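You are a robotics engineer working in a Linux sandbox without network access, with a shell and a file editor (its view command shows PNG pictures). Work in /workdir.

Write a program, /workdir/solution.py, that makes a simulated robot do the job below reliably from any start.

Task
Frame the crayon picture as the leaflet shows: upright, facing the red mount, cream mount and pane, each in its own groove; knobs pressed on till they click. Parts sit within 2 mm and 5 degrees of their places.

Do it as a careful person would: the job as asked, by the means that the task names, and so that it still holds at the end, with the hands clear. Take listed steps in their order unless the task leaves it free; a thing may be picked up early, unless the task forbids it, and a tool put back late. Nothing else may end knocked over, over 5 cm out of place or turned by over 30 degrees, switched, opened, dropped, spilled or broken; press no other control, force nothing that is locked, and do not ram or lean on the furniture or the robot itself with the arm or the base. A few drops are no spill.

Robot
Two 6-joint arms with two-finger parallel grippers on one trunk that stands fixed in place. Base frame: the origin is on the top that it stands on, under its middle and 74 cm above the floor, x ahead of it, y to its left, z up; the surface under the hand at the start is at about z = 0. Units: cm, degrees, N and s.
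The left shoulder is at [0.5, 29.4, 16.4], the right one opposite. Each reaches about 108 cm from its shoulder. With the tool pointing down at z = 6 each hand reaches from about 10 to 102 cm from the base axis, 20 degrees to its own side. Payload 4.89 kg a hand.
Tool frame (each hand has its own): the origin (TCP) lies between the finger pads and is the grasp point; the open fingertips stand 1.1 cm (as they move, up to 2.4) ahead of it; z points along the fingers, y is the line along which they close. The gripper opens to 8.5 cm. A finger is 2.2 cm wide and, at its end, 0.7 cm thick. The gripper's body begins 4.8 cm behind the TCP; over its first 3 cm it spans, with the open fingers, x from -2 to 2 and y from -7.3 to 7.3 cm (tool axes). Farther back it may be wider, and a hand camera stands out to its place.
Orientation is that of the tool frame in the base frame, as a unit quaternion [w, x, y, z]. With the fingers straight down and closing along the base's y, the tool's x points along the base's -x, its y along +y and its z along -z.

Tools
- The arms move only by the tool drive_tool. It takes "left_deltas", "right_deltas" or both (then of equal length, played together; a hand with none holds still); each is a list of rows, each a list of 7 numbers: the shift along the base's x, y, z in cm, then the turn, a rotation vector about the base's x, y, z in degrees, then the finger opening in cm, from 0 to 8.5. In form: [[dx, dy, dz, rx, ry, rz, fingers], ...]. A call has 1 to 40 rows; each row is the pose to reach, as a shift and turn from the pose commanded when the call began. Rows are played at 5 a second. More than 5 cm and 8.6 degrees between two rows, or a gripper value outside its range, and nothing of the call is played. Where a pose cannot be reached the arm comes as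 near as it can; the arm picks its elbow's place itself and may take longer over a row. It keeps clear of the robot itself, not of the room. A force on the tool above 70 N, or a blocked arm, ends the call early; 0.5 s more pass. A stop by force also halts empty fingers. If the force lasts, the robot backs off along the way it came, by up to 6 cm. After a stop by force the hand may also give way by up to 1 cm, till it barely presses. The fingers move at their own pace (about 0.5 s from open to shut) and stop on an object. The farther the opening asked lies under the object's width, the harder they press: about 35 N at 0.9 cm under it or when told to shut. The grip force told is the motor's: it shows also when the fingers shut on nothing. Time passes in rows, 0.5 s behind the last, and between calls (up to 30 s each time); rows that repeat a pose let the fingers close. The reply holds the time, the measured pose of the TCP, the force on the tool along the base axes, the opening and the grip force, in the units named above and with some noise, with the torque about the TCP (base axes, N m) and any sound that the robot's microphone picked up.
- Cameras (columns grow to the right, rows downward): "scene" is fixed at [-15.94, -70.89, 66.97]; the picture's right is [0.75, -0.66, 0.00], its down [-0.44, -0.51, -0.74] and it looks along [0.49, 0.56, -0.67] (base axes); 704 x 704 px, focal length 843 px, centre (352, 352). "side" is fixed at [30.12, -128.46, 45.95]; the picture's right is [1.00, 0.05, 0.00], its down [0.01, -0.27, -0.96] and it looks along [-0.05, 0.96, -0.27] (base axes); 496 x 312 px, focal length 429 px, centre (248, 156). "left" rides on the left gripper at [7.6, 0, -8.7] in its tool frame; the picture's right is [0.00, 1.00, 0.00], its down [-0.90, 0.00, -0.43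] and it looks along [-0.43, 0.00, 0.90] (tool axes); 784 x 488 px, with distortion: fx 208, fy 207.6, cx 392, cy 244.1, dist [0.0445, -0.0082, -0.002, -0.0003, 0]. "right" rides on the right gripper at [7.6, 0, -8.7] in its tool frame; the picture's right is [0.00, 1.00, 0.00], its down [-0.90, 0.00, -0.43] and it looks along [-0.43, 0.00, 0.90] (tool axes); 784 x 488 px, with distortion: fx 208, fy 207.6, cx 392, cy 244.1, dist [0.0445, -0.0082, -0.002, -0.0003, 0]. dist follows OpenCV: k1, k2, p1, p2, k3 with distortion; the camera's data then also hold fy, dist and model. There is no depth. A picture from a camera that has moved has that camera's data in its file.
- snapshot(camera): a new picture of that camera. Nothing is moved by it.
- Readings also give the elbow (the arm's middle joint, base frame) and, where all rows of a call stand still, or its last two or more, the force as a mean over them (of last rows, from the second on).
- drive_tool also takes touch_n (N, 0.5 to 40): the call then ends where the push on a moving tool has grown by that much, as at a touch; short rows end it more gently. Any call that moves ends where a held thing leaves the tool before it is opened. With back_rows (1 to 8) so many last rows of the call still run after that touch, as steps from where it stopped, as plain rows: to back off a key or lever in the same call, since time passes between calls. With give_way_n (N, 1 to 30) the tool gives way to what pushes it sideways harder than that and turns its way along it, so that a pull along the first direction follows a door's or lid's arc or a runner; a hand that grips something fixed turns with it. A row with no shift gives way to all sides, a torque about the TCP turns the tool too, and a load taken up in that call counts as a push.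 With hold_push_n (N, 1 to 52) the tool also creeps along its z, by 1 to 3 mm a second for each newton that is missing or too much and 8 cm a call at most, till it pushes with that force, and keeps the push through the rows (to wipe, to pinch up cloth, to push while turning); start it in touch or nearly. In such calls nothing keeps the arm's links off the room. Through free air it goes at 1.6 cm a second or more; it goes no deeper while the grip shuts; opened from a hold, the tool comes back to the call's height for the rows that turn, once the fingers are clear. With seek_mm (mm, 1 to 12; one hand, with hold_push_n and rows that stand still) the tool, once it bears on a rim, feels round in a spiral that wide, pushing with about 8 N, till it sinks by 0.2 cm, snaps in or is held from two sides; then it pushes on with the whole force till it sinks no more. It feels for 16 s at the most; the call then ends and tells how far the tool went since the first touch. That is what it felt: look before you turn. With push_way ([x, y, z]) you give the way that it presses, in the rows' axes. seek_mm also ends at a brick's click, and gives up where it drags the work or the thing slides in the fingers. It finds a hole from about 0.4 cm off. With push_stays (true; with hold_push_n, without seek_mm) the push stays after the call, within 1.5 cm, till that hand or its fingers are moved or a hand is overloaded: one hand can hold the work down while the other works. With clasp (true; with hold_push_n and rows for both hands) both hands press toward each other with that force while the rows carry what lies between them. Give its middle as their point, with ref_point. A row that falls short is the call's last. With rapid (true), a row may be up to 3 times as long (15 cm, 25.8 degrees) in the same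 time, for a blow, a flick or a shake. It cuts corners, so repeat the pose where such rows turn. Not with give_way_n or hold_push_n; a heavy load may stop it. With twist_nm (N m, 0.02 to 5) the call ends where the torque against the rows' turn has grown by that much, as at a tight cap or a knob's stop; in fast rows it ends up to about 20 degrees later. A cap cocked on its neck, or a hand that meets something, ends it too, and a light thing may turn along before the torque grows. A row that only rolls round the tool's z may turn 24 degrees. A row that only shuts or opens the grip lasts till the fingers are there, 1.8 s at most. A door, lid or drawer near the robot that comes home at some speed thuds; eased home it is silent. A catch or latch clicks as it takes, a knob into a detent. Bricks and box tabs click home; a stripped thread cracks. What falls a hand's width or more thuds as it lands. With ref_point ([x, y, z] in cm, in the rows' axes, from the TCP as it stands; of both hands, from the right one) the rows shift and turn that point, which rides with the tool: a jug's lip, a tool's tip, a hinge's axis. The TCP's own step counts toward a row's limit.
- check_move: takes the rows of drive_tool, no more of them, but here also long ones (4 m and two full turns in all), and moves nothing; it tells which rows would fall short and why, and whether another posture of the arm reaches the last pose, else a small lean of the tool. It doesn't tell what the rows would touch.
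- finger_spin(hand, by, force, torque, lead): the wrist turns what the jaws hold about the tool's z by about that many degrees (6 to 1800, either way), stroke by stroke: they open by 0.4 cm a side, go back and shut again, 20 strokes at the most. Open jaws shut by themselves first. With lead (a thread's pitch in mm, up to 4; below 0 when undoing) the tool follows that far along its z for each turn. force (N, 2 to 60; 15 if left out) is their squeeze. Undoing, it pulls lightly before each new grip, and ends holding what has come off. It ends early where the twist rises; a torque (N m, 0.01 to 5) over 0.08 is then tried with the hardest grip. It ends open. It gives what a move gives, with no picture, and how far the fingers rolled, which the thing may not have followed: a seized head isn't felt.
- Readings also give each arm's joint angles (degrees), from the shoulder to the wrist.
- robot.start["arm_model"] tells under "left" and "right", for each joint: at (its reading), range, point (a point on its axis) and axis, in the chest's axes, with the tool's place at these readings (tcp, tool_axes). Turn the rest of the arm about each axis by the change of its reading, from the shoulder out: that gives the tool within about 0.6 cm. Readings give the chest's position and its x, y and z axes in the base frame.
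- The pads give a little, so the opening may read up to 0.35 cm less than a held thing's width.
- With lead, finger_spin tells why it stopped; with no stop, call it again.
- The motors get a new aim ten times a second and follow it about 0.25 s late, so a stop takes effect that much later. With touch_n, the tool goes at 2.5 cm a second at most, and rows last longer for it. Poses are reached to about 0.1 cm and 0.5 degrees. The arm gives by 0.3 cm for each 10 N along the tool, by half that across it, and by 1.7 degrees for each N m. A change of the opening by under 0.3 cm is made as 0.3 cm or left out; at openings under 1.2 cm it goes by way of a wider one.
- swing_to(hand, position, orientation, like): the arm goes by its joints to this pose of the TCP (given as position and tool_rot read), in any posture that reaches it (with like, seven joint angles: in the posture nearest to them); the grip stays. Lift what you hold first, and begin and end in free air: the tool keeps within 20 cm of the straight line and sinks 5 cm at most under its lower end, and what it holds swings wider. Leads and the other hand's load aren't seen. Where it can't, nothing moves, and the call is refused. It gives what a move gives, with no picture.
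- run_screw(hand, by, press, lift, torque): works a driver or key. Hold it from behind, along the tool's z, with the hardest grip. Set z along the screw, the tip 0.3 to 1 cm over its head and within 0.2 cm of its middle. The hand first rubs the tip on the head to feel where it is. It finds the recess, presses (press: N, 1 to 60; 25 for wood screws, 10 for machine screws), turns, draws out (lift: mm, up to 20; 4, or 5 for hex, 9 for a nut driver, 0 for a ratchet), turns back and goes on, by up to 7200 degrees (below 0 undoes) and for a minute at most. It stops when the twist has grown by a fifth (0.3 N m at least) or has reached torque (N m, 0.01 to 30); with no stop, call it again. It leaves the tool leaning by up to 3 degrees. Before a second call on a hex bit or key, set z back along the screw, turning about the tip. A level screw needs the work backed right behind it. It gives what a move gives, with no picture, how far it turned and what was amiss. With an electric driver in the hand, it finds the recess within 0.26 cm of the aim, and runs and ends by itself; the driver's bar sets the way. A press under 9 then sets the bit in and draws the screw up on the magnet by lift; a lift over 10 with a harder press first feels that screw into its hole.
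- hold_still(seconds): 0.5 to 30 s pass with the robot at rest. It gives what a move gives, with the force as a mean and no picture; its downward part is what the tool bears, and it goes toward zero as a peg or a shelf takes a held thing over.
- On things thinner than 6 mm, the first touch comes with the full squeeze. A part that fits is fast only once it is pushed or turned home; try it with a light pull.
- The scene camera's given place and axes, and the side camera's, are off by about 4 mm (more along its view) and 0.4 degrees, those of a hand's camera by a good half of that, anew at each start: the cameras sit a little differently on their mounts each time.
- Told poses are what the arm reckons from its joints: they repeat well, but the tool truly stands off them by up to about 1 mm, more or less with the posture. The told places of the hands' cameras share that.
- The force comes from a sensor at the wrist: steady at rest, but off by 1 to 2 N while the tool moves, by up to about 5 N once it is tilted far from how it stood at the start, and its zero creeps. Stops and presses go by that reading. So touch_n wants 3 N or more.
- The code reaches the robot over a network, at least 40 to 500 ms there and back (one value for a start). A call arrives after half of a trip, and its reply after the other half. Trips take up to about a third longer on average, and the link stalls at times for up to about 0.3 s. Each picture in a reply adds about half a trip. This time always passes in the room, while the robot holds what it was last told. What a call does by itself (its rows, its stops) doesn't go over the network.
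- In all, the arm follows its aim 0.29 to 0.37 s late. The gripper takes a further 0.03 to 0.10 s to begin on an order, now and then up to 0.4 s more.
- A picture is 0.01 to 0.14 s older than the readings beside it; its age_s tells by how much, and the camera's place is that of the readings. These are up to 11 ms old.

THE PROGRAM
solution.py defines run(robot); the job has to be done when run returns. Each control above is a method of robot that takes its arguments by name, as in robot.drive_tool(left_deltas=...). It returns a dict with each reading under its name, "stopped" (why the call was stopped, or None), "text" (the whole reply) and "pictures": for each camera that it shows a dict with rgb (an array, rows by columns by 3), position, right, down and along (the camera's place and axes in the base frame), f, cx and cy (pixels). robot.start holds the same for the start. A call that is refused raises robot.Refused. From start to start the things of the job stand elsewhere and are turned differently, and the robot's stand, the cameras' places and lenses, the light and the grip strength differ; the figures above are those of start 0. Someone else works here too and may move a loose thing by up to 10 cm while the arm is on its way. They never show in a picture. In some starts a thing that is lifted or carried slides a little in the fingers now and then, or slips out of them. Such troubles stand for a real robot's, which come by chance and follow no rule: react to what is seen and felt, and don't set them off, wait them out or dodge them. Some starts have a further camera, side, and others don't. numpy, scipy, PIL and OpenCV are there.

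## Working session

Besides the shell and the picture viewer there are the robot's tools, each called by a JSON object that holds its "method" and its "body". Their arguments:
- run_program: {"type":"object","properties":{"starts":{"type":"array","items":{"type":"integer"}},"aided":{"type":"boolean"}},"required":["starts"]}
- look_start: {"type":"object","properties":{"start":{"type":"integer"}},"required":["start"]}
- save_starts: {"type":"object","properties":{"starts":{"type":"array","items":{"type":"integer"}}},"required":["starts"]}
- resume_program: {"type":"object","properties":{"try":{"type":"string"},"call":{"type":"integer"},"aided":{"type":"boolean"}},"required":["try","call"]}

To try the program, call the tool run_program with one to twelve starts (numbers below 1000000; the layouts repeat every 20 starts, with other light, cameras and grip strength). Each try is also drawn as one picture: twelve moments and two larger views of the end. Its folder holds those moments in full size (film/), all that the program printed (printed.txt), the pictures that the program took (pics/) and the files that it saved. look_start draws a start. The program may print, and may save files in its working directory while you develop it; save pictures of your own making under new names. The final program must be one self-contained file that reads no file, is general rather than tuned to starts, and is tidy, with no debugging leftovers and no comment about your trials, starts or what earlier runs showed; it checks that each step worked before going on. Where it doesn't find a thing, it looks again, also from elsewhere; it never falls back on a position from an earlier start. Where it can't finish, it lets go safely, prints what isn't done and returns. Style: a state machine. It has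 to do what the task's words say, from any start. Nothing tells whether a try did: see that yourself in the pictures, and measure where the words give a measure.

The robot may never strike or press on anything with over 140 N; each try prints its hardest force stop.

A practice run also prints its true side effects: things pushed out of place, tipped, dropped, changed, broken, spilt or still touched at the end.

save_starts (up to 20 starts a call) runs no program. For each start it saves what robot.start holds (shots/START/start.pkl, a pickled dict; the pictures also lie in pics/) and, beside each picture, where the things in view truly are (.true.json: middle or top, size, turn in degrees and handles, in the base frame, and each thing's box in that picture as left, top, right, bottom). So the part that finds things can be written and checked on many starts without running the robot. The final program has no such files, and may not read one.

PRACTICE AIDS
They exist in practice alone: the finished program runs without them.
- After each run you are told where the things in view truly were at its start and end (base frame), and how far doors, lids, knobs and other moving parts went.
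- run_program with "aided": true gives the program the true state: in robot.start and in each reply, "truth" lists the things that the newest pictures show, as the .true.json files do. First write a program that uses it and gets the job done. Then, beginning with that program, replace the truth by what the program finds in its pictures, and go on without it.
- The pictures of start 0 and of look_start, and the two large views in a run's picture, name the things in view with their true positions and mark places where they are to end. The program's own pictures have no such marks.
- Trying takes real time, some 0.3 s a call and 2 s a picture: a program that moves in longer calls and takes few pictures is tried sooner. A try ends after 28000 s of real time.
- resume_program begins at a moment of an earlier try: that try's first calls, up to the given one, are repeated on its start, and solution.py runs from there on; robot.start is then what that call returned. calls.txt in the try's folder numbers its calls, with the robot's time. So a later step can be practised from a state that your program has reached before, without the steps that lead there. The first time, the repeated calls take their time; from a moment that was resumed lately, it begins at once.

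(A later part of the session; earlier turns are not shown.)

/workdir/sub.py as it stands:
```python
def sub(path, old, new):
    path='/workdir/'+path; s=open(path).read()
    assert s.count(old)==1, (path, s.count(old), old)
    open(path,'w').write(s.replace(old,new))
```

{"method": "run_program", "body": {"starts": [314,315,316,317,318,319,421,442]}}

```text
start 314: the program ran to its end; ended at 992 s after 369 calls; force stops 0; side effects: none; picture: runs/048_start314/film.png
truly, at the start (base frame, cm): slate frame foot middle [30.1, 5.1, 1.3], turned -81.0 degrees; grooved frame post middle [38.4, -34.2, 8.8], turned -86.0 degrees; grooved frame post middle [39.0, -41.7, 8.8], turned -86.0 degrees; frame top rail middle [31.9, -27.7, 3.3], turned 4.0 degrees; mounted crayon picture middle [24.9, 38.1, 6.7], turned -90.0 degrees; red window mount middle [37.4, 38.2, 6.6], turned -90.0 degrees; cream window mount middle [18.8, 38.1, 6.6], turned -90.0 degrees; acrylic pane middle [31.1, 38.2, 6.6], turned -90.0 degrees; brass frame knob middle [26.5, -35.1, 2.7], turned -86.0 degrees; brass frame knob middle [27.0, -42.6, 2.7], turned -86.0 degrees; picture frame leaflet middle [57.1, 5.6, 13.3], turned -88.0 degrees; sheet board middle [29.0, 38.2, 0.9], turned -90.0 degrees; frame parts board middle [32.5, -35.7, 1.6], turned -86.0 degrees
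truly, at the end (base frame, cm): slate frame foot middle [30.1, 5.1, 1.3], turned -81.0 degrees; grooved frame post middle [28.7, 14.0, 9.4], turned -82.0 degrees; grooved frame post middle [31.4, -3.8, 9.4], turned 99.0 degrees; frame top rail middle [30.1, 5.1, 15.7], turned 99.0 degrees; mounted crayon picture middle [31.1, 5.3, 8.7], turned -81.0 degrees; red window mount middle [30.4, 5.2, 8.7], turned -81.0 degrees; cream window mount middle [29.7, 5.1, 8.7], turned -81.0 degrees; acrylic pane middle [29.0, 4.9, 8.7], turned -81.0 degrees; brass frame knob middle [28.7, 14.2, 17.3], turned -51.0 degrees; brass frame knob middle [31.5, -4.1, 17.3], turned -81.0 degrees; frame parts board middle [32.5, -35.7, 1.6], turned -86.0 degrees; sheet board middle [29.0, 38.2, 0.9], turned -90.0 degrees; picture frame leaflet middle [57.1, 5.6, 13.3], turned -88.0 degrees
carry: the right arm did not arrive (stopped in row 6 (right hand): the held thing left the tool; the commanded pose is now the measured one)
The picture is framed.
mounted 9 clicks 2

start 315: the program ran to its end; ended at 802 s after 327 calls; force stops 0; side effects: none; picture: runs/048_start315/film.png
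truly, at the start (base frame, cm): slate frame foot middle [29.7, -2.5, 1.3], turned 40.0 degrees; grooved frame post middle [35.7, -32.7, 8.8], turned -95.0 degrees; grooved frame post middle [35.0, -40.2, 8.8], turned -95.0 degrees; frame top rail middle [30.4, -25.2, 3.3], turned -5.0 degrees; mounted crayon picture middle [24.2, 32.7, 6.7], turned -93.0 degrees; red window mount middle [36.6, 32.2, 6.6], turned -93.0 degrees; cream window mount middle [18.1, 33.0, 6.6], turned -93.0 degrees; acrylic pane middle [30.4, 32.5, 6.6], turned -93.0 degrees; brass frame knob middle [23.8, -31.6, 2.7], turned -95.0 degrees; brass frame knob middle [23.1, -39.1, 2.7], turned -95.0 degrees; picture frame leaflet middle [57.5, -2.5, 13.3], turned -90.0 degrees
truly, at the end (base frame, cm): slate frame foot middle [29.7, -2.5, 1.3], turned 40.0 degrees; grooved frame post middle [36.7, 3.2, 9.4], turned -141.0 degrees; grooved frame post middle [22.8, -8.2, 9.4], turned 39.0 degrees; frame top rail middle [29.7, -2.5, 15.7], turned 39.0 degrees; mounted crayon picture middle [30.4, -3.3, 8.7], turned -141.0 degrees; red window mount middle [30.0, -2.7, 8.7], turned -141.0 degrees; cream window mount middle [29.6, -2.2, 8.7], turned -141.0 degrees; acrylic pane middle [29.1, -1.7, 8.7], turned -141.0 degrees; brass frame knob middle [36.9, 3.4, 17.3], turned -111.0 degrees; brass frame knob middle [22.5, -8.4, 17.3], turned 100.0 degrees; frame parts board middle [29.6, -33.2, 1.6], turned -95.0 degrees; sheet board middle [28.2, 32.6, 0.9], turned -92.0 degrees
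The picture is framed.
mounted 9 clicks 2

start 316: the program ran to its end; ended at 763 s after 324 calls; force stops 0; side effects: none; picture: runs/048_start316/film.png
truly, at the start (base frame, cm): slate frame foot middle [29.3, 2.9, 1.3], turned 8.0 degrees; grooved frame post middle [40.1, -19.7, 8.8], turned -90.0 degrees; grooved frame post middle [40.1, -27.2, 8.8], turned -90.0 degrees; frame top rail middle [34.0, -12.7, 3.3], turned 0.0 degrees; mounted crayon picture middle [29.0, 30.9, 6.7], turned -107.0 degrees; red window mount middle [40.9, 27.3, 6.6], turned -107.0 degrees; cream window mount middle [23.1, 32.6, 6.6], turned -107.0 degrees; acrylic pane middle [34.9, 29.1, 6.6], turned -107.0 degrees; brass frame knob middle [28.1, -19.8, 2.7], turned -90.0 degrees; brass frame knob middle [28.1, -27.3, 2.7], turned -90.0 degrees; picture frame leaflet middle [62.8, 1.1, 13.3], turned -90.0 degrees; frame parts board middle [34.1, -20.7, 1.6], turned -90.0 degrees; sheet board middle [32.9, 29.7, 0.9], turned -107.0 degrees
truly, at the end (base frame, cm): slate frame foot middle [29.3, 2.9, 1.3], turned 8.0 degrees; grooved frame post middle [38.3, 4.1, 9.4], turned -172.0 degrees; grooved frame post middle [20.4, 1.7, 9.4], turned 8.0 degrees; frame top rail middle [29.3, 2.9, 15.7], turned 8.0 degrees; mounted crayon picture middle [29.5, 1.9, 8.7], turned -172.0 degrees; red window mount middle [29.4, 2.5, 8.7], turned -172.0 degrees; cream window mount middle [29.3, 3.2, 8.7], turned -172.0 degrees; acrylic pane middle [29.2, 3.9, 8.7], turned -172.0 degrees; brass frame knob middle [38.6, 4.2, 17.3], turned -83.0 degrees; brass frame knob middle [20.1, 1.6, 17.3], turned -22.0 degrees; sheet board middle [32.9, 29.7, 0.9],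 turned -107.0 degrees; frame parts board middle [34.1, -20.7, 1.6], turned -90.0 degrees
The picture is framed.
mounted 9 clicks 2

start 317: the program ran to its end; ended at 748 s after 324 calls; force stops 0; side effects: none; picture: runs/048_start317/film.png
truly, at the start (base frame, cm): slate frame foot middle [40.4, -14.2, 1.3], turned 74.0 degrees; grooved frame post middle [41.0, -49.8, 8.8], turned -99.0 degrees; grooved frame post middle [39.8, -57.2, 8.8], turned -99.0 degrees; frame top rail middle [36.1, -41.9, 3.3], turned -9.0 degrees; mounted crayon picture middle [27.2, 22.2, 6.7], turned -105.0 degrees; red window mount middle [39.2, 18.9, 6.6], turned -105.0 degrees; cream window mount middle [21.3, 23.8, 6.6], turned -105.0 degrees; acrylic pane middle [33.1, 20.5, 6.6], turned -105.0 degrees; brass frame knob middle [29.1, -47.9, 2.7], turned -99.0 degrees; brass frame knob middle [28.0, -55.3, 2.7], turned -99.0 degrees; picture frame leaflet middle [60.5, -11.4, 13.3], turned -90.0 degrees
truly, at the end (base frame, cm): slate frame foot middle [40.4, -14.2, 1.3], turned 74.0 degrees; grooved frame post middle [42.9, -5.5, 9.4], turned -106.0 degrees; grooved frame post middle [37.9, -22.8, 9.4], turned 74.0 degrees; frame top rail middle [40.3, -14.1, 15.7], turned 74.0 degrees; mounted crayon picture middle [41.4, -14.4, 8.7], turned -106.0 degrees; red window mount middle [40.7, -14.2, 8.7], turned -106.0 degrees; cream window mount middle [40.0, -14.0, 8.7], turned -106.0 degrees; acrylic pane middle [39.4, -13.8, 8.7], turned -106.0 degrees; brass frame knob middle [37.8, -23.1, 17.3], turned -77.0 degrees; brass frame knob middle [43.0, -5.2, 17.3], turned -16.0 degrees; picture frame leaflet middle [60.5, -11.4, 13.3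], turned -90.0 degrees; sheet board middle [31.1, 21.1, 0.9], turned -105.0 degrees; frame parts board middle [34.9, -49.8, 1.6], turned -99.0 degrees
The picture is framed.
mounted 9 clicks 2

start 318: the program ran to its end; ended at 858 s after 376 calls; force stops 0; side effects: none; picture: runs/048_start318/film.png
truly, at the start (base frame, cm): slate frame foot middle [27.2, 12.9, 1.3], turned 3.0 degrees; grooved frame post middle [40.0, -18.9, 8.8], turned -95.0 degrees; grooved frame post middle [39.4, -26.4, 8.8], turned -95.0 degrees; frame top rail middle [34.6, -11.5, 3.3], turned -5.0 degrees; mounted crayon picture middle [31.1, 44.2, 6.7], turned -88.0 degrees; red window mount middle [43.5, 44.6, 6.6], turned -88.0 degrees; cream window mount middle [24.9, 44.0, 6.6], turned -88.0 degrees; acrylic pane middle [37.3, 44.4, 6.6], turned -88.0 degrees; brass frame knob middle [28.1, -18.0, 2.7], turned -95.0 degrees; brass frame knob middle [27.5, -25.4, 2.7], turned -95.0 degrees; sheet board middle [35.2, 44.4, 0.9], turned -88.0 degrees; picture frame leaflet middle [63.1, 4.2, 13.3], turned -91.0 degrees; frame parts board middle [34.0, -19.4, 1.6], turned -95.0 degrees
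truly, at the end (base frame, cm): slate frame foot middle [27.2, 12.9, 1.3], turned 3.0 degrees; grooved frame post middle [36.2, 13.4, 9.4], turned -177.0 degrees; grooved frame post middle [18.2, 12.4, 9.4], turned 3.0 degrees; frame top rail middle [27.3, 12.9, 15.7], turned 3.0 degrees; mounted crayon picture middle [27.3, 11.8, 8.7], turned -177.0 degrees; red window mount middle [27.3, 12.6, 8.7], turned -177.0 degrees; cream window mount middle [27.2, 13.2, 8.7], turned -177.0 degrees; acrylic pane middle [27.2, 13.9, 8.7], turned -177.0 degrees; brass frame knob middle [36.5, 13.4, 17.3], turned -57.0 degrees; brass frame knob middle [17.9, 12.4, 17.3], turned -27.0 degrees; sheet board middle [35.2, 44.4, 0.9], turned -88.0 degrees; frame parts board middle [34.0, -19.4, 1.6], turned -95.0 degrees
verify: the rail is not where it was
The picture is framed.
mounted 9 clicks 2

start 319: the program ran to its end; ended at 978 s after 351 calls; force stops 0; side effects: none; picture: runs/048_start319/film.png
truly, at the start (base frame, cm): slate frame foot middle [35.3, -10.4, 1.3], turned 18.0 degrees; grooved frame post middle [38.9, -34.5, 8.8], turned -81.0 degrees; grooved frame post middle [40.0, -41.9, 8.8], turned -81.0 degrees; frame top rail middle [31.9, -28.5, 3.3], turned 9.0 degrees; mounted crayon picture middle [30.4, 25.1, 6.7], turned -97.0 degrees; red window mount middle [42.8, 23.6, 6.6], turned -97.0 degrees; cream window mount middle [24.3, 25.8, 6.6], turned -97.0 degrees; acrylic pane middle [36.6, 24.3, 6.6], turned -97.0 degrees; brass frame knob middle [27.0, -36.3, 2.7], turned -81.0 degrees; brass frame knob middle [28.2, -43.7, 2.7], turned -81.0 degrees; picture frame leaflet middle [63.2, -7.0, 13.3], turned -91.0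 degrees; sheet board middle [34.5, 24.6, 0.9], turned -97.0 degrees; frame parts board middle [33.1, -36.4, 1.6], turned -81.0 degrees
truly, at the end (base frame, cm): slate frame foot middle [35.3, -10.4, 1.3], turned 18.0 degrees; grooved frame post middle [43.8, -7.6, 9.4], turned -162.0 degrees; grooved frame post middle [26.7, -13.2, 9.4], turned 18.0 degrees; frame top rail middle [35.2, -10.4, 15.7], turned 19.0 degrees; mounted crayon picture middle [35.7, -11.4, 8.7], turned -162.0 degrees; red window mount middle [35.4, -10.7, 8.7], turned -162.0 degrees; cream window mount middle [35.2, -10.1, 8.7], turned -162.0 degrees; acrylic pane middle [35.0, -9.4, 8.7], turned -162.0 degrees; brass frame knob middle [44.1, -7.5, 17.3], turned 88.0 degrees; brass frame knob middle [26.5, -13.3, 17.3], turned -71.0 degrees; frame parts board middle [33.1, -36.4, 1.6], turned -81.0 degrees; sheet board middle [34.5, 24.6, 0.9], turned -97.0 degrees; picture frame leaflet middle [63.2, -7.0, 13.3], turned -91.0 degrees
grasp: the knob does not come free
The picture is framed.
mounted 9 clicks 2

start 421: the program ran to its end; ended at 1106 s after 512 calls; force stops 0; side effects: none; picture: runs/048_start421/film.png
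truly, at the start (base frame, cm): slate frame foot middle [31.3, 2.1, 1.3], turned -24.0 degrees; grooved frame post middle [40.8, -33.3, 8.8], turned -95.0 degrees; grooved frame post middle [40.2, -40.8, 8.8], turned -95.0 degrees; frame top rail middle [35.5, -25.8, 3.3], turned -5.0 degrees; mounted crayon picture middle [30.1, 28.8, 6.7], turned -81.0 degrees; red window mount middle [42.4, 30.7, 6.6], turned -81.0 degrees; cream window mount middle [24.0, 27.9, 6.6], turned -81.0 degrees; acrylic pane middle [36.2, 29.7, 6.6], turned -81.0 degrees; brass frame knob middle [28.9, -32.3, 2.7], turned -95.0 degrees; brass frame knob middle [28.2, -39.8, 2.7], turned -95.0 degrees; picture frame leaflet middle [62.6, 1.7, 13.3], turned -91.0 degrees; sheet board middle [34.1, 29.4, 0.9], turned -81.0 degrees; frame parts board middle [34.8, -33.8, 1.6], turned -95.0 degrees
truly, at the end (base frame, cm): slate frame foot middle [31.3, 2.1, 1.3], turned -24.0 degrees; grooved frame post middle [39.6, -1.5, 9.4], turned 156.0 degrees; grooved frame post middle [23.0, 5.7, 9.4], turned -24.0 degrees; frame top rail middle [31.3, 2.1, 15.7], turned -24.0 degrees; mounted crayon picture middle [31.8, 3.0, 8.7], turned -23.0 degrees; red window mount middle [31.4, 2.4, 8.7], turned -23.0 degrees; cream window mount middle [31.1, 1.8, 8.7], turned -23.0 degrees; acrylic pane middle [30.9, 1.1, 8.7], turned -23.0 degrees; brass frame knob middle [22.7, 5.8, 17.3], turned -16.0 degrees; brass frame knob middle [39.9, -1.6, 17.3], turned -84.0 degrees; frame parts board middle [34.8, -33.8, 1.6], turned -95.0 degrees; sheet board middle [34.1, 29.4, 0.9], turned -81.0 degrees
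align: the rail is not where it was
examine: the rail is not where it was
examine: the rail is not where it was
approach: the knob is not where it was
The picture is framed.
mounted 9 clicks 2

start 442: the program ran to its end; ended at 713 s after 315 calls; force stops 0; side effects: none; picture: runs/048_start442/film.png
truly, at the start (base frame, cm): slate frame foot middle [28.4, 11.1, 1.3], turned 99.0 degrees; grooved frame post middle [39.8, -20.0, 8.8], turned -93.0 degrees; grooved frame post middle [39.4, -27.4, 8.8], turned -93.0 degrees; frame top rail middle [34.1, -12.7, 3.3], turned -3.0 degrees; mounted crayon picture middle [28.6, 42.9, 6.7], turned -103.0 degrees; red window mount middle [40.7, 40.2, 6.6], turned -103.0 degrees; cream window mount middle [22.6, 44.3, 6.6], turned -103.0 degrees; acrylic pane middle [34.6, 41.6, 6.6], turned -103.0 degrees; brass frame knob middle [27.8, -19.4, 2.7], turned -93.0 degrees; brass frame knob middle [27.4, -26.9, 2.7], turned -93.0 degrees; picture frame leaflet middle [61.7, 6.4, 13.3], turned -90.0 degrees; sheet board middle [32.5, 42.0, 0.9], turned -103.0 degrees; frame parts board middle [33.7, -20.7, 1.6], turned -93.0 degrees
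truly, at the end (base frame, cm): slate frame foot middle [28.4, 11.1, 1.3], turned 99.0 degrees; grooved frame post middle [26.9, 20.0, 9.4], turned -81.0 degrees; grooved frame post middle [29.9, 2.2, 9.4], turned 99.0 degrees; frame top rail middle [28.5, 11.1, 15.7], turned 99.0 degrees; mounted crayon picture middle [29.5, 11.2, 8.7], turned -81.0 degrees; red window mount middle [28.8, 11.1, 8.7], turned -81.0 degrees; acrylic pane middle [27.4, 10.9, 8.7], turned -81.0 degrees; brass frame knob middle [26.9, 20.3, 17.3], turned -51.0 degrees; brass frame knob middle [29.9, 1.9, 17.3], turned -81.0 degrees; sheet board middle [32.6, 42.2, 0.9], turned -103.0 degrees; frame parts board middle [33.7, -20.7, 1.6], turned -93.0 degrees; picture frame leaflet middle [61.7, 6.4, 13.3], turned -90.0 degrees
The picture is framed.
mounted 9 clicks 2
```

```bash
cd /workdir && ls && wc -l src/*.py && grep -n "def name_sheets" -A40 src/g_scout.py
```

```text
build.py
dev.py
devsrc
lg.sh
mont.py
pics
py
runs
shots
sm.sh
solution.py
src
src_v1
start0
sub.py
t1.py
t2.py
t3.py
t4.py
tmp
   118 src/a_base.py
   165 src/b_shapes.py
   289 src/c_vision.py
   145 src/d_find.py
   127 src/d_hunt.py
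   103 src/e_arm.py
   297 src/f_rig.py
   388 src/g_scout.py
   343 src/h_plan.py
   527 src/i_job.py
  2502 total
228:    def name_sheets(self, sheets):
229-        """Tell the four sheets apart by their looks, and give each the picture's facing."""
230-        rig, board, views = self.rig, sheets[0].parent, []
231-        hand = "left" if board.pose[1, 3] > 0 else "right"
232-        corners = carry(board.pose, grid((-8.5, 8.5), (-10.5, 8.1), 12))
233-        for side in (1, -1):
234-            views += self.look_at(hand, corners, [board.pose[:3, :3] @ (0, side, 1.1)], 24)
235-        if not views:
236-            raise Trouble("the sheets cannot be looked at")
237-        self.track(board, views, 0.5 * LEVEL + TURNED, LEVEL + 2 * TURNED)
238-        for sheet in sheets:
239-            self.track(sheet, views, (0.2, 0.1, 0.04, 2, 0, 0.5), (0.3, 0.2, 0, 5, 0, 0), least=0.25)
240-
241-        def share(colour, sheet, points):
242-            return colour_share(colour, sheet, points, views, []) or 0.0
243-
244-        def drawing(sheet, yaw):
245-            return sky(Thing("picture", sheet.world() @ turn(z=yaw)), views)
246-
247-        def framed(sheet):
248-            window = Thing("cream mount", sheet.pose, board)
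249-            window.shape = Shape(window.shape.lines)
250-            return support(window, views, [])
251-
252-        scores = [(1 - share("wood", s, face_points((3, 4.5, 6))) + max(drawing(s, 0), drawing(s, 180)) - framed(s),
253-                   3 * share("red", s, face_points(11.4)), 2 * framed(s), 0) for s in sheets]
254-        names = max(itertools.permutations(range(4)), key=lambda order: sum(s[i] for s, i in zip(scores, order)))
255-        picture = sheets[names.index(0)]
256-        facing = 0 if drawing(picture, 0) > drawing(picture, 180) else 180
257-        for sheet, index in zip(sheets, names):
258-            sheet.name, sheet.shape, sheet.pose = SHEETS[index], SHAPES[SHEETS[index]], sheet.pose @ turn(z=facing)
259-
260-    def upright(self, part):
261-        """A part's pose in the room; for a sheet in a slot, where it stands without a lean and so will not bind."""
262-        for slot in self.slots if part.name in SHEETS else ():
263-            x, y, z = (local := inverse(slot.world()) @ part.world())[:3, 3]
264-            if abs(x) < 1 and abs(y) < 0.6 and abs(z) < 0.5 and tilt_of(local) < 8 and abs(local[1, 0]) < 0.06:
265-                return slot.world() @ flat(x, 0, 0, 180 * (local[0, 0] < 0))
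266-        return part.world()
267-
268-    def relocate(self, views):
```

```bash
cd /workdir && ls runs | tail -30 && cat lg.sh sm.sh
```

```text
039_start301
039_start302
039_start303
039_start304
039_start305
039_start306
039_start307
040_start304
041_start304
042_start304
043_start304
044_start134
045_start134
046_start303
046_start304
046_start308
046_start309
046_start310
046_start311
046_start312
046_start313
047_start303
048_start314
048_start315
048_start316
048_start317
048_start318
048_start319
048_start421
048_start442
#!/bin/bash
# usage: lg.sh run [from-regex] [to-regex]
d=$(ls -d /workdir/runs/*$1 | tail -1)
sed -n "/${2:-SURVEY}/,/${3:-NOTHING}/p" $d/log.txt | grep -v "drive.*{} miss" | sed 's/  */ /g; s/\[ /[/g; s/-0\. /0 /g; s/0\. /0 /g; s/STOP stopped in row/STOP/; s/ hand): the force on the tool changed by as much as was asked.*/) touch/' | cut -c1-${W:-190}
#!/bin/bash
# summary of troubles and recoveries
for r in "$@"; do echo "#### $r"; d=$(ls -d /workdir/runs/*$r | tail -1)
grep -E "INDUCED|TROUBLE|FOUND|== (SET_DOWN|HAND_OVER|SLIDE|SCOOP|PRY|EXAMINE|UNLOAD|PRESS rail)|direct False|Traceback|Error" $d/log.txt | sed 's/  */ /g; s/\[ /[/g; s/-0\. /0 /g; s/ 0\. / 0 /g' | cut -c1-${W:-200}; done
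```

```bash
cd /workdir && cat > tmp/e900.py <<'EOF'
from sub import sub
sub('src/g_scout.py', "        rig, board, views = self.rig, sheets[0].parent, []\n", "        board, views = sheets[0].parent, []\n")
EOF
./py tmp/e900.py; ./sm.sh 048_start314 048_start315 048_start316 048_start317 048_start318 048_start319 048_start421 048_start442
```

```text
#### 048_start314
 130.1 !! TROUBLE the right arm did not arrive (stopped in row 6 (right hand): the held thing left the tool; the commanded pose is now the measured one)
 231.6 FOUND post [30.39 2.43 3.64] z axis [-0.15 0.99 0 ] y axis [-0.99 -0.15 0 ] []
#### 048_start315
#### 048_start316
#### 048_start317
#### 048_start318
 540.1 !! TROUBLE the rail is not where it was
 628.1 FOUND rail [26.61 12.7 16.89] z axis [-0.13 -0.01 0.99] y axis [-0.05 1. 0 ] []
#### 048_start319
 696.0 !! TROUBLE the knob does not come free
 782.5 FOUND knob [27.69 -36.71 2.65] z axis [-0.02 0 1. ] y axis [0. 1. 0.] []
#### 048_start421
 613.5 !! TROUBLE the rail is not where it was
 623.4 == EXAMINE rail right call 318 cpu 70
 641.5 !! TROUBLE the rail is not where it was
 652.8 == EXAMINE rail right call 328 cpu 77
 677.6 !! TROUBLE the rail is not where it was
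 689.9 == SET_DOWN rail right call 338 cpu 88
 794.4 FOUND rail [34.89 -15.01 0.59] z axis [0 0 1.] y axis [-0.01 -1. 0 ] []
 874.4 !! TROUBLE the knob is not where it was
 949.2 FOUND knob [35.12 -35.05 2.73] z axis [-0.02 -0.01 1. ] y axis [0 1. 0.01] []
#### 048_start442
```

```bash
cd /workdir && cat src/i_job.py
```

```text
# --------------------------------------------------------------------------
# The job
# --------------------------------------------------------------------------

FOOT_SIGMA, FOOT_SPREAD = (0.3, 0.3, 0.08, 0.05, 0.05, 0.7), (0.7, 0.7, 0, 0, 0, 2)
SEATED_SIGMA = (0.05, 0.05, 0.03, 0.15, 0.15, 0.5)
CRADLED = {"post": ((0.2, 0.2, 0.05, 0.3, 0.3, 2), (0.5, 0.5, 0, 0, 0, 5)),
           "rail": ((0.3, 0.2, 0.05, 0, 0.1, 1), (0.8, 0.5, 0, 0, 0, 3)),
           "knob": ((0.3, 0.3, 0.03, 0, 0, 0), (0.8, 0.8, 0, 0, 0, 0)),
           **dict.fromkeys(SHEETS, ((0.1, 0.1, 0.03, 2, 0, 0.7), (0, 0.3, 0, 4, 0, 1.5)))}
SHOWINGS = [(x, y, z, yaw) for z in (36, 42) for x, y in ((38, 6), (32, 12), (44, 10)) for yaw in (90, -90, 45)]
PROUD = {"knob": (0.4, 0.4, 1.5, 20, 20, 1), "rail": (0.4, 0.4, 2.1, 8, 6, 2)}  # on the pegs, but not home
DITHERS = ((0, 0, 0), (0, 0, 0), (0, 0.1, 0), (0, -0.1, 0), (0, 0, 0.6), (0, 0, -0.6), (0.1, 0, 0), (-0.1, 0, 0))
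HEAVIEST = 3.0  # N; more than any one part weighs
EMPTY = 0.07  # the widest that fingers read when they are shut on nothing
MOST_ATTEMPTS = 14

State = Enum("State", "SURVEY CALIBRATE IDENTIFY PLAN APPROACH GRASP CARRY ALIGN INSERT RELEASE PRESS VERIFY "
                      "RECOVER SEARCH EXAMINE SET_DOWN HAND_OVER SLIDE SCOOP UNLOAD INSPECT RETIRE DONE")
ENDING = (State.UNLOAD, State.INSPECT, State.RETIRE, State.DONE)


class Job:
    """The state machine: each state is a method that returns the next state."""

    def __init__(self, robot):
        self.rig = Rig(robot)
        self.scout = Scout(self.rig)
        self.frame = self.planner = self.part = self.hand = self.move = self.origin = self.trouble = None
        self.spin, self.aside, self.width, self.clicks, self.attempts, self.misses = 0, 0.0, 0.0, 0, 0, 0
        self.ready, self.faults = False, []

    def run(self):
        state = State.SURVEY
        while state is not State.DONE:
            try:
                state = getattr(self, state.name.lower())()
            except (Trouble, self.rig.robot.Refused) as trouble:
                print(f"{state.name.lower()}: {trouble}")
                self.trouble, self.attempts = trouble, self.attempts + 1
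                if state in ENDING:
                    self.faults.append(str(trouble))
                state = State(state.value + 1) if state in ENDING else State.RECOVER
            if self.attempts >= MOST_ATTEMPTS and state not in ENDING:
                state = State.UNLOAD
        self.faults += [f"the {name} is not put in" for name in ORDER[len(self.frame.parts) if self.frame else 0:]]
        print("Not done: " + "; ".join(self.faults) if self.faults else "The picture is framed.")

    # The part in hand

    def handling(self):
        return HANDLING[self.part.name]

    def seat(self):
        return self.frame.foot.pose @ self.frame.seat(self.spin)

    def tool_over_seat(self, height, off=(0, 0, 0)):
        """The tool's pose that has the held part at a height over its seat, or off that by x, y and a turn."""
        return self.seat() @ flat(*off[:2], height, off[2]) @ inverse(self.part.pose)

    def height(self):
        return self.rig.tool(self.hand)[2, 3] - self.tool_over_seat(0)[2, 3]

    def shut_on(self, hand, width):
        """Shut the fingers on something of that width, and open them again if they find anything else."""
        rig, opening = self.rig, self.rig.grips[hand]
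        rig.set_grip(hand, max(width + 0.5, 1.2))
        rig.set_grip(hand, 0)
        if not self.holds(hand, width):
            rig.set_grip(hand, opening)
            rig.back_off(hand, 4, touch_n=15)
            raise Trouble(f"the fingers did not get the {self.part.name}")

    def take(self, pose, width):
        """Take the part, which is at a pose in the room."""
        self.origin, pose = pose, inverse(self.rig.tool(self.hand)) @ pose
        self.shut_on(self.hand, width)
        self.part.pose, self.part.parent, self.width = pose, self.hand, width
        self.part.pose = between_pads(self.part)

    def holds(self, hand, width):
        return max(width - 0.45, EMPTY) < self.rig.opening(hand) < width + 0.25

    def check_hold(self):
        if not self.holds(self.hand, self.width):
            raise Trouble(f"the {self.part.name} has slipped from the fingers")

    def let_go(self, opening):
        self.part.pose, self.part.parent = self.part.world(self.rig.tools()), None
        self.rig.set_grip(self.hand, opening)

    def lift_clear(self):
        """Lift the held part straight up till it is free of everything."""
        rig, hand = self.rig, self.hand
        load = place_spheres(self.part.world(rig.tools()), self.part.shape.spheres())
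        load = with_sag(load, rig.posture(hand).pads)
        height = next((h for h in np.arange(0, 18, 0.5) if rig.room(load + (0, 0, h, 0)) > 0), 18)
        if rig.lift(hand, height, 0.5, touch_n=15):
            raise Trouble(f"the {self.part.name} did not come along")
        self.check_hold()

    def both_views(self):
        views = [self.rig.look(hand) for hand in (self.hand, OTHER[self.hand])]
        views[1].offset.expect(2 * POSTURE_ERROR)
        return views

    # Finding everything

    def survey(self):
        self.scout.survey()
        self.frame = Frame(self.rig.things[0])
        self.planner = Planner(self.rig, self.frame)
        return State.CALIBRATE

    def calibrate(self):
        for hand in HANDS[::-1]:
            self.scout.calibrate(hand, self.frame.foot)
        return State.IDENTIFY

    def identify(self):
        self.rig.park("right")
        self.scout.name_sheets([thing for thing in self.rig.things if thing.name in SHEETS])
        self.ready, self.attempts = True, 0
        return State.PLAN

    # Taking a part

    def plan(self):
        """Choose the next part, and how to get hold of it."""
        name = self.frame.wanted()
        if name is None:
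            return State.INSPECT
        parts = [thing for thing in self.rig.things if thing.name == name and thing not in self.frame.parts]
        parts = [part for part in parts if part.parent is None] or parts
        self.part, self.clicks = parts[0], self.rig.clicks
        if move := self.planner.pick(parts, ROOM_MARGIN) or self.planner.pick(parts, ROOM_MARGIN / 4):
            self.move, self.hand, self.part = move, move.hand, move.part
            return State.APPROACH
        for reaches in ((1.6, 1.2), (0.9,)) if name in SHEETS else ():
            if move := self.planner.scoop(self.part, self.part.world(), reaches):
                self.move, self.hand = move, move.hand
                return State.SCOOP
            if 1.6 in reaches and (move := self.planner.slide(self.part)):
                self.move, self.hand = move, move[0]
                return State.SLIDE
        self.attempts += 3
        raise Trouble(f"there is no clear grasp for the {name}")

    def approach(self):
        """Come down around the part, looking at it on the way."""
        rig, hand, part, grasp, opening = self.rig, self.hand, self.part, self.move.grasp, self.move.opening

        def goal(back=0.0):
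            return self.scout.upright(part) @ grasp.pose @ shift(z=-back)

        seats = [self.frame.foot.pose @ self.frame.seat(spin) @ grasp.pose for spin in self.handling().spins[:2]]
        rig.park(OTHER[hand], [rig.posture(hand, tool) for tool in [goal()] + seats])
        back = next((back for back in np.arange(3, 13.5, 0.5) if rig.clearance(hand, goal(back), opening) > 0.6), 13.5)
        rig.reach(hand, [goal(back)], opening)
        views = [rig.look(hand)]
        sigma, spread = CRADLED[part.name] if part.parent else (telling(part, FREE_SIGMA / 4), None)
        if part.parent:
            self.scout.track(part.parent, views, 0.5 * LEVEL + TURNED, LEVEL + 2 * TURNED, least=0.55)
        self.scout.track(part, views, sigma, spread, least=0.3)
        rig.straight(hand, goal(back))
        self.planner.tried.append(goal())
        touched = rig.straight(hand, goal(), 0.5, touch_n=5)
        if touched and not within(rig.tool(hand), goal(), 0.4, 3):
            raise Trouble(f"the fingers met something at the {part.name}")
        if touched:
            rig.back_off(hand, 0.15)
            return State.GRASP
        views[0].offset.expect(POSTURE_ERROR / 3)
        views.append(rig.look(hand))
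        part.expect(sigma)
        refine([part], views, rig.things)
        if support(part, views, rig.things) < 0.25:
            raise Lost(part)
        rig.settle(hand, goal())
        return State.GRASP

    def grasp(self):
        """Take the part, and make sure that nothing else comes up with it."""
        rig, hand, known = self.rig, self.hand, self.part.parent or self.part.name != "picture"
        empty, start = rig.resting_force(hand), rig.tool(hand)
        self.take(self.scout.upright(self.part), self.move.grasp.width)
        if rig.lift(hand, 2.0, 0.4, touch_n=15) or (empty - rig.resting_force(hand))[2] > HEAVIEST:
            rig.straight(hand, start, 0.2, touch_n=15)
            self.let_go(self.move.opening)
            raise Trouble(f"the {self.part.name} does not come free")
        self.lift_clear()
        self.planner.tried.clear()
        return State.CARRY if self.move.direct and known else State.EXAMINE

    # Putting it in

    def carry(self):
        """Bring the part over its seat, and the other hand's camera beside it."""
        rig, hand, handling = self.rig, self.hand, self.handling()
        fitting = self.planner.fitting(hand, self.part, Grasp(inverse(self.part.pose), self.width, 0))
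        if not fitting:
            self.attempts += 1
            return State.HAND_OVER if handling is SHEET else State.SET_DOWN
        self.spin = fitting[1]
        asides = both_ways(0, handling.aside)[::-1]
        self.aside = asides[rig.reach(hand, [self.tool_over_seat(handling.hover, (0, y, 0)) for y in asides])]
        self.check_hold()
        tools = [self.tool_over_seat(height) for height in np.linspace(0, handling.hover + 3, 4)] + [rig.tool(hand)]
        postures = [rig.posture(hand, tool, self.width + 2.4) for tool in tools]
        self.scout.glance(OTHER[hand])
        points = {"post": grid(0, 0, (1.6, 10)), "rail": grid((-10.6, 10.6), 0, (0, 5)),
                  "knob": grid(0, 0, (0, 5))}.get(self.part.name, grid((-9, 9), 0, (12, 20)))
        ways = grid((-0.8, 0.8), (-0.6, 0.6), 0.6) if handling is KNOB else grid(0, (-1, 1), 0.7)
        keep_off = np.vstack([rig.others(OTHER[hand])] + [np.vstack([p.spheres, p.pads]) for p in postures])
        points, ways = carry(self.seat(), points), ways @ self.seat()[:3, :3].T
        vantages = (pose for far in (20, 27, 36) for pose in rig.vantages(OTHER[hand], points, ways, far, keep_off))
        if not rig.travel_to_any(OTHER[hand], vantages):
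            rig.park(OTHER[hand], postures)
        return State.ALIGN

    def measure(self):
        """Fit the frame and the held part to a picture of each camera."""
        foot, views = self.frame.foot, self.both_views()
        self.scout.track(foot, views, FOOT_SIGMA, FOOT_SPREAD)
        self.scout.track_held(self.part, views)
        near = [thing for thing in self.frame.parts if thing.name not in SHEETS]
        for thing in near:
            thing.expect(SEATED_SIGMA)
        refine([foot, self.part] + near, views, self.rig.things)
        for thing in near[:2]:
            if support(thing, views, self.rig.things, unseen=1) < (0.2 if self.part.name == "knob" else 0.4):
                raise Lost(thing)

    def align(self):
        """Steer the part onto the line of its seat, and down that line to just short of its opening."""
        rig, hand, part, handling = self.rig, self.hand, self.part, self.handling()
        for _ in range(4):
            self.check_hold()
            self.measure()
            goal = self.tool_over_seat(handling.hover, (0, self.aside, 0))
            if within(rig.tool(hand) @ part.pose, goal @ part.pose, 0.4, 1.2):
                break
            if not self.planner.fitting(hand, part, Grasp(inverse(part.pose), self.width, 0)):
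                return State.CARRY
            if rig.straight(hand, goal, 0.5, touch_n=6):
                raise Trouble(f"the {part.name} touched something over its seat")
        dither = DITHERS[self.misses % len(DITHERS)]
        if self.aside and rig.straight(hand, self.tool_over_seat(handling.hover, dither), 0.5, touch_n=4):
            raise Trouble(f"the {part.name} touched something over its seat")
        rig.settle(hand, self.tool_over_seat(handling.hover, dither), part.pose[:3, 3])
        if rig.lower(hand, self.height() - handling.entry - 0.4, 0.25, 3):
            raise Trouble(f"the {part.name} touched something on its way down")
        rig.settle(hand, self.tool_over_seat(handling.entry + 0.4, dither), part.pose[:3, 3])
        return State.INSERT

    def meets_no_rim(self):
        """Feel the way into the opening in short steps, with less force than turns the part in the fingers."""
        rig, hand = self.rig, self.hand
        free = rig.resting_force(hand)
        for depth in (0.05, 0.2, 0.35, 0.5):
            touched = rig.lower(hand, self.height() - self.handling().entry + depth, 0.08, 4)
            if touched or rig.resting_force(hand)[2] - free[2] > 2.0:
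                return False
        return True

    def insert(self):
        rig, hand, handling = self.rig, self.hand, self.handling()
        self.misses += 1
        if handling is RAIL and not self.meets_no_rim():
            rig.lift(hand, handling.hover - self.height(), 0.4)
            self.attempts += 1
            return State.CARRY
        lowest = self.planner.release_height(self.tool_over_seat(0), self.width, self.part)
        lowest = handling.slack if lowest is None else lowest
        touched = rig.lower(hand, self.height() - handling.entry + 0.8, 0.08, handling.push)
        self.check_hold()
        if touched and handling is not SHEET and self.height() > handling.caught:
            rig.drive(hand, [rig.tool(hand)] * 3, hold_push_n=handling.push, seek_mm=3, push_way=[0, 0, -1])
            touched = False
        if not touched and self.height() > lowest + 0.6:
            touched = rig.lower(hand, self.height() - lowest - 0.3, 0.3, handling.push)
        if not touched:
            rig.lower(hand, self.height() - (lowest or -0.3 - 0.045 * handling.push), 0.08, handling.push)
        self.check_hold()
        if self.height() > handling.caught:
            raise Trouble(f"the {self.part.name} did not go in")
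        return State.RELEASE

    def release(self):
        rig, hand, part = self.rig, self.hand, self.part
        if self.height() > 1:
            self.scout.track(self.frame.foot, [rig.look(OTHER[hand])], FOOT_SIGMA, None)
        self.let_go(self.width + RELEASE_OPENING)
        top = carry(part.pose, part.shape.corners)[:, 2].max()
        part.pose, part.parent = self.frame.seat(self.spin), self.frame.foot
        rig.lift(hand, top - rig.posture(hand).pads[:, 2].min() + 3)
        return State.PRESS if part.name == "knob" else State.VERIFY

    def press(self):
        """Press a knob on till it clicks, or a sticking rail down at both ends."""
        if self.part.name == "rail":
            for x in (-6.8, 6.8, -6.8):
                self.press_at((x, 0, RAIL_TOP + 2), (15, 25))
        else:
            self.press_at((0, 0, KNOB_TOP), (32, 42, 50))
        return State.VERIFY

    def clicked(self):
        return self.part.name == "knob" and self.rig.clicks > self.clicks

    def press_at(self, point, forces):
        """Press down with the shut fingertips under a point of the part, harder each time, till it clicks."""
        rig, hand, part = self.rig, self.hand, self.part
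        over, yaw = carry(part.world(), point) + 3 * UP, split_pose(rig.tool(hand))[5]
        goals = [hand_pose(over, yaw + spin, lean) @ shift(z=-fingertip(0))
                 for lean in both_ways(0, 6, 12) for spin in both_ways(*range(0, 181, 30))]
        goals = (goal for goal in goals if self.planner.spare(hand, [goal, shift(z=-3) @ goal], 0, part) >= 0)
        rig.reach(hand, goals, 0)
        if not rig.lower(hand, over[2] - carry(part.world(), part.shape.corners)[:, 2].max() + 0.8, 0.2, 5):
            raise Lost(part)
        for force in forces:
            rig.drive(hand, [rig.tool(hand)] * 7, hold_push_n=force, push_way=[0, 0, -1])
            if self.clicked():
                break
        rig.lift(hand, 6)

    def verify(self):
        """A knob that has clicked is home; any other part has to be seen in its place."""
        if self.clicked():
            return self.accept()
        part, views = self.part, self.both_views()
        self.scout.track(self.frame.foot, views, FOOT_SIGMA, FOOT_SPREAD)
        self.scout.track_seated(part, views)
        if not self.frame.fits(part):
            raise Trouble(f"the {part.name} is not in its place")
        return self.accept()

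    def accept(self):
        part, foot = self.part, self.frame.foot
        part.pose, part.parent, part.pivot = inverse(foot.pose) @ part.world(), foot, np.eye(4)
        self.frame.parts.append(part)
        self.part, self.origin, self.spin, self.attempts, self.misses = None, None, 0, 0, 0
        return State.PLAN

    # After trouble

    def free_hands(self):
        """Draw the empty hands up out of the work."""
        rig = self.rig
        for hand in HANDS:
            if not rig.load(hand) and rig.tool(hand)[2, 3] < 30 and rig.room(rig.posture(hand).pads) < 2.5:
                rig.back_off(hand, 4, touch_n=15)
                rig.lift(hand, 6, 0.5, touch_n=15)

    def recover(self):
        """Get the hands free of the work, and see whether one of them still has the part."""
        rig, part = self.rig, self.part
        held = part and part.parent in HANDS
        if held:
            rig.set_grip(self.hand, 0)
            self.width = rig.opening(self.hand)
            held = self.width > EMPTY and not rig.lift(self.hand, 1.5, 0.3, touch_n=20)
            if held:
                self.lift_clear()
            else:
                self.let_go(self.width + RELEASE_OPENING)
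        self.free_hands()
        if not self.ready:
            return State.SURVEY
        if held and isinstance(self.trouble, Lost) and self.trouble.thing is not part:
            self.scout.relocate(self.scout.overview())
        if held and self.attempts % 5 == 4 and part.name not in SHEETS:
            return State.SET_DOWN
        return State.EXAMINE if held else State.SEARCH

    def search(self):
        """Look over the whole table again, and for the part that is due."""
        frame, part = self.frame, self.part
        views = self.scout.overview()
        self.scout.relocate(views)
        if part is None:
            return State.PLAN
        if self.clicked():
            part.pose, part.parent = frame.seat(0), frame.foot
            return self.accept()
        if part.name != "knob" and self.scout.found_seated(part, self.seat(), views) and frame.fits(part):
            return self.accept()
        self.scout.find(part, views, [self.seat(), part.world() if self.origin is None else self.origin])
        if part.name != "knob" and frame.fits(part):
            return self.accept()
        if part.name in PROUD and np.all(np.abs(frame.misfit(part)) < PROUD[part.name]):
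            part.pose, part.parent = frame.seat(0), frame.foot
            self.hand = "left" if part.world()[1, 3] > 0 else "right"
            self.rig.park(OTHER[self.hand])
            return State.PRESS
        return State.PLAN

    def examine(self):
        """Hold the part up to the other hand's camera, to see how it sits in the fingers."""
        rig, hand, part = self.rig, self.hand, self.part
        rig.park(OTHER[hand])
        goals = [hand_pose((x, SIDE[hand] * y, z), SIDE[hand] * yaw) for x, y, z, yaw in SHOWINGS]
        rig.reach(hand, goals[self.attempts % 3:])
        tool, views = rig.tool(hand), [rig.look(hand)]
        points = np.vstack([carry(tool @ part.pose, part.shape.corners), tool[:3, 3]])
        for side in (1, -1):
            views += self.scout.look_at(OTHER[hand], points, [side * tool[:3, 1] - (0, 0.5 * SIDE[hand], 0)], 20)
        self.check_hold()
        self.scout.track_held(part, views, wide=True)
        if part.name == "picture":
            part.pose = max(flips(part), key=lambda pose: sky(Thing("picture", pose, hand), views))
        elif part.name in SHEETS + ("rail",):
            part.pose = min(flips(part), key=lambda pose: pose[2, 2])
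        return State.CARRY

    def set_down(self):
        """Put the part on the table as upright as it goes, to take it anew."""
        rig, hand = self.rig, self.hand
        rig.park(OTHER[hand])
        goals = itertools.islice(self.planner.restings(hand, self.part, self.width), 20)
        rig.reach(hand, (shift(z=4) @ goal for goal in goals))
        rig.lower(hand, 6, 0.15, 4)
        self.let_go(self.width + 1.0)
        rig.back_off(hand, 6)
        self.attempts += 1
        return State.SEARCH

    def hand_over(self):
        """Give a sheet to the other hand, which takes it by its top edge."""
        rig, giver, taker, part = self.rig, self.hand, OTHER[self.hand], self.part
        for giving, grasp in itertools.islice(self.planner.meetings(giver, part), 6):
            rig.park(taker, [rig.posture(giver, giving)])
            if rig.travel(giver, giving) and rig.travel(taker, giving @ part.pose @ grasp.pose @ shift(z=-9), 2.6):
                break
        else:
            raise Trouble(f"the hands cannot meet for the {part.name}")
        self.check_hold()
        views = self.both_views()
        self.scout.track_held(part, views)
        pose = views[1].tool(giver) @ part.pose
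        goal = pose @ grasp.pose @ inverse(views[1].offset.pose)
        if rig.straight(taker, goal @ shift(z=-5)) or rig.straight(taker, goal, 0.5, touch_n=4):
            rig.back_off(taker, 6)
            raise Trouble(f"the {taker} hand met the {part.name} too soon")
        self.shut_on(taker, grasp.width)
        rig.set_grip(giver, 2.6)
        self.hand, part.parent, part.pose = taker, taker, inverse(grasp.pose)
        rig.back_off(giver, 8)
        rig.park(giver)
        return State.CARRY

    def slide(self):
        """Slide a flat sheet under the fingertips till it stands out over an edge."""
        rig, (hand, press, way) = self.rig, self.move
        rig.park(OTHER[hand], [rig.posture(hand, press)])
        rig.reach(hand, [shift(z=rise) @ press for rise in (2, 6, 12)], SLIDE_OPENING)
        if not rig.straight(hand, shift(z=-0.6) @ press, 0.2, touch_n=4) or not within(rig.tool(hand), press, 0.5, 3):
            raise Lost(self.part)
        shares = np.r_[np.zeros(4), np.linspace(0, 1, int(np.linalg.norm(way) / 0.4) + 2)]
        poses = [shift(*way * share) @ rig.tool(hand) for share in shares]
        stopped = rig.drive(hand, poses, hold_push_n=5, push_way=[0, 0, -1])
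        self.part.pose = shift(*(rig.tool(hand) - press)[:2, 3]) @ self.part.world()
        self.part.parent, self.attempts = None, self.attempts + 1
        rig.lift(hand, 8)
        if stopped:
            raise Trouble(f"the {self.part.name} did not slide")
        return State.SEARCH

    def scoop(self):
        """Slip a finger under the sheet's edge, raise it till it stands steep, and take it."""
        rig, hand, scoop = self.rig, self.hand, self.move
        rig.park(OTHER[hand], [rig.posture(hand, scoop.entry())])
        rig.reach(hand, [scoop.entry(back) for back in (4, 6, 9)], SCOOP_OPENING)
        rig.straight(hand, scoop.entry(3.5))
        touched = rig.straight(hand, scoop.entry(), 0.3, touch_n=4)
        if touched and not within(rig.tool(hand), scoop.entry(), 0.4, 3):
            raise Trouble(f"the fingers met something at the {self.part.name}")
        angles, tools = zip(*scoop.arc(30))
        if rig.drive(hand, tools) or rig.straight(hand, scoop.tool(angles[-1], 0, 3.0), 0.4, touch_n=4):
            raise Trouble(f"the {self.part.name} did not rise")
        rig.straight(hand, scoop.tool(angles[-1], 0, 3.0, SCOOP_OPENING / 2 - 0.1))
        self.take(scoop.hinged(angles[-1]) @ inverse(scoop.edge) @ self.part.world(), 0.2)
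        self.lift_clear()
        return State.EXAMINE

    # The end

    def unload(self):
        """Give up: put down what a hand still has."""
        if self.part and self.part.parent in HANDS:
            try:
                self.lift_clear()
                self.set_down()
            finally:
                if self.part.parent in HANDS:
                    self.rig.lower(self.hand, 45, 0.4, 4)
                    self.let_go(self.width + RELEASE_OPENING)
        return State.INSPECT

    def inspect(self):
        """Look at the frame from several sides, and note what is not in its place."""
        frame, scout = self.frame, self.scout
        self.free_hands()
        if not (frame and frame.parts):
            return State.RETIRE
        if self.rig.clicks < sum(part.name == "knob" for part in frame.parts):
            self.faults.append("no click was heard from a knob")
        for hand in HANDS:
            self.rig.park(hand)
        views = scout.look_around(carry(frame.foot.pose, grid((-11, 11), 0, (2, 18.5))), 22, 3)
        scout.track(frame.foot, views, FOOT_SIGMA, FOOT_SPREAD)
        for index, part in enumerate(frame.parts):
            part.pivot, least = part.shape.centre, 0.15 if part.name in SHEETS else 0.35  # sheets hide each other
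            if scout.fit(part, views, telling(part, SEAT_SIGMA)) < least or not frame.fits(part, index):
                self.faults.append(f"the {part.name} is not seen in its place")
        return State.RETIRE

    def retire(self):
        for hand in HANDS:
            self.rig.park(hand)
        return State.DONE


def run(robot):
    Job(robot).run()
```

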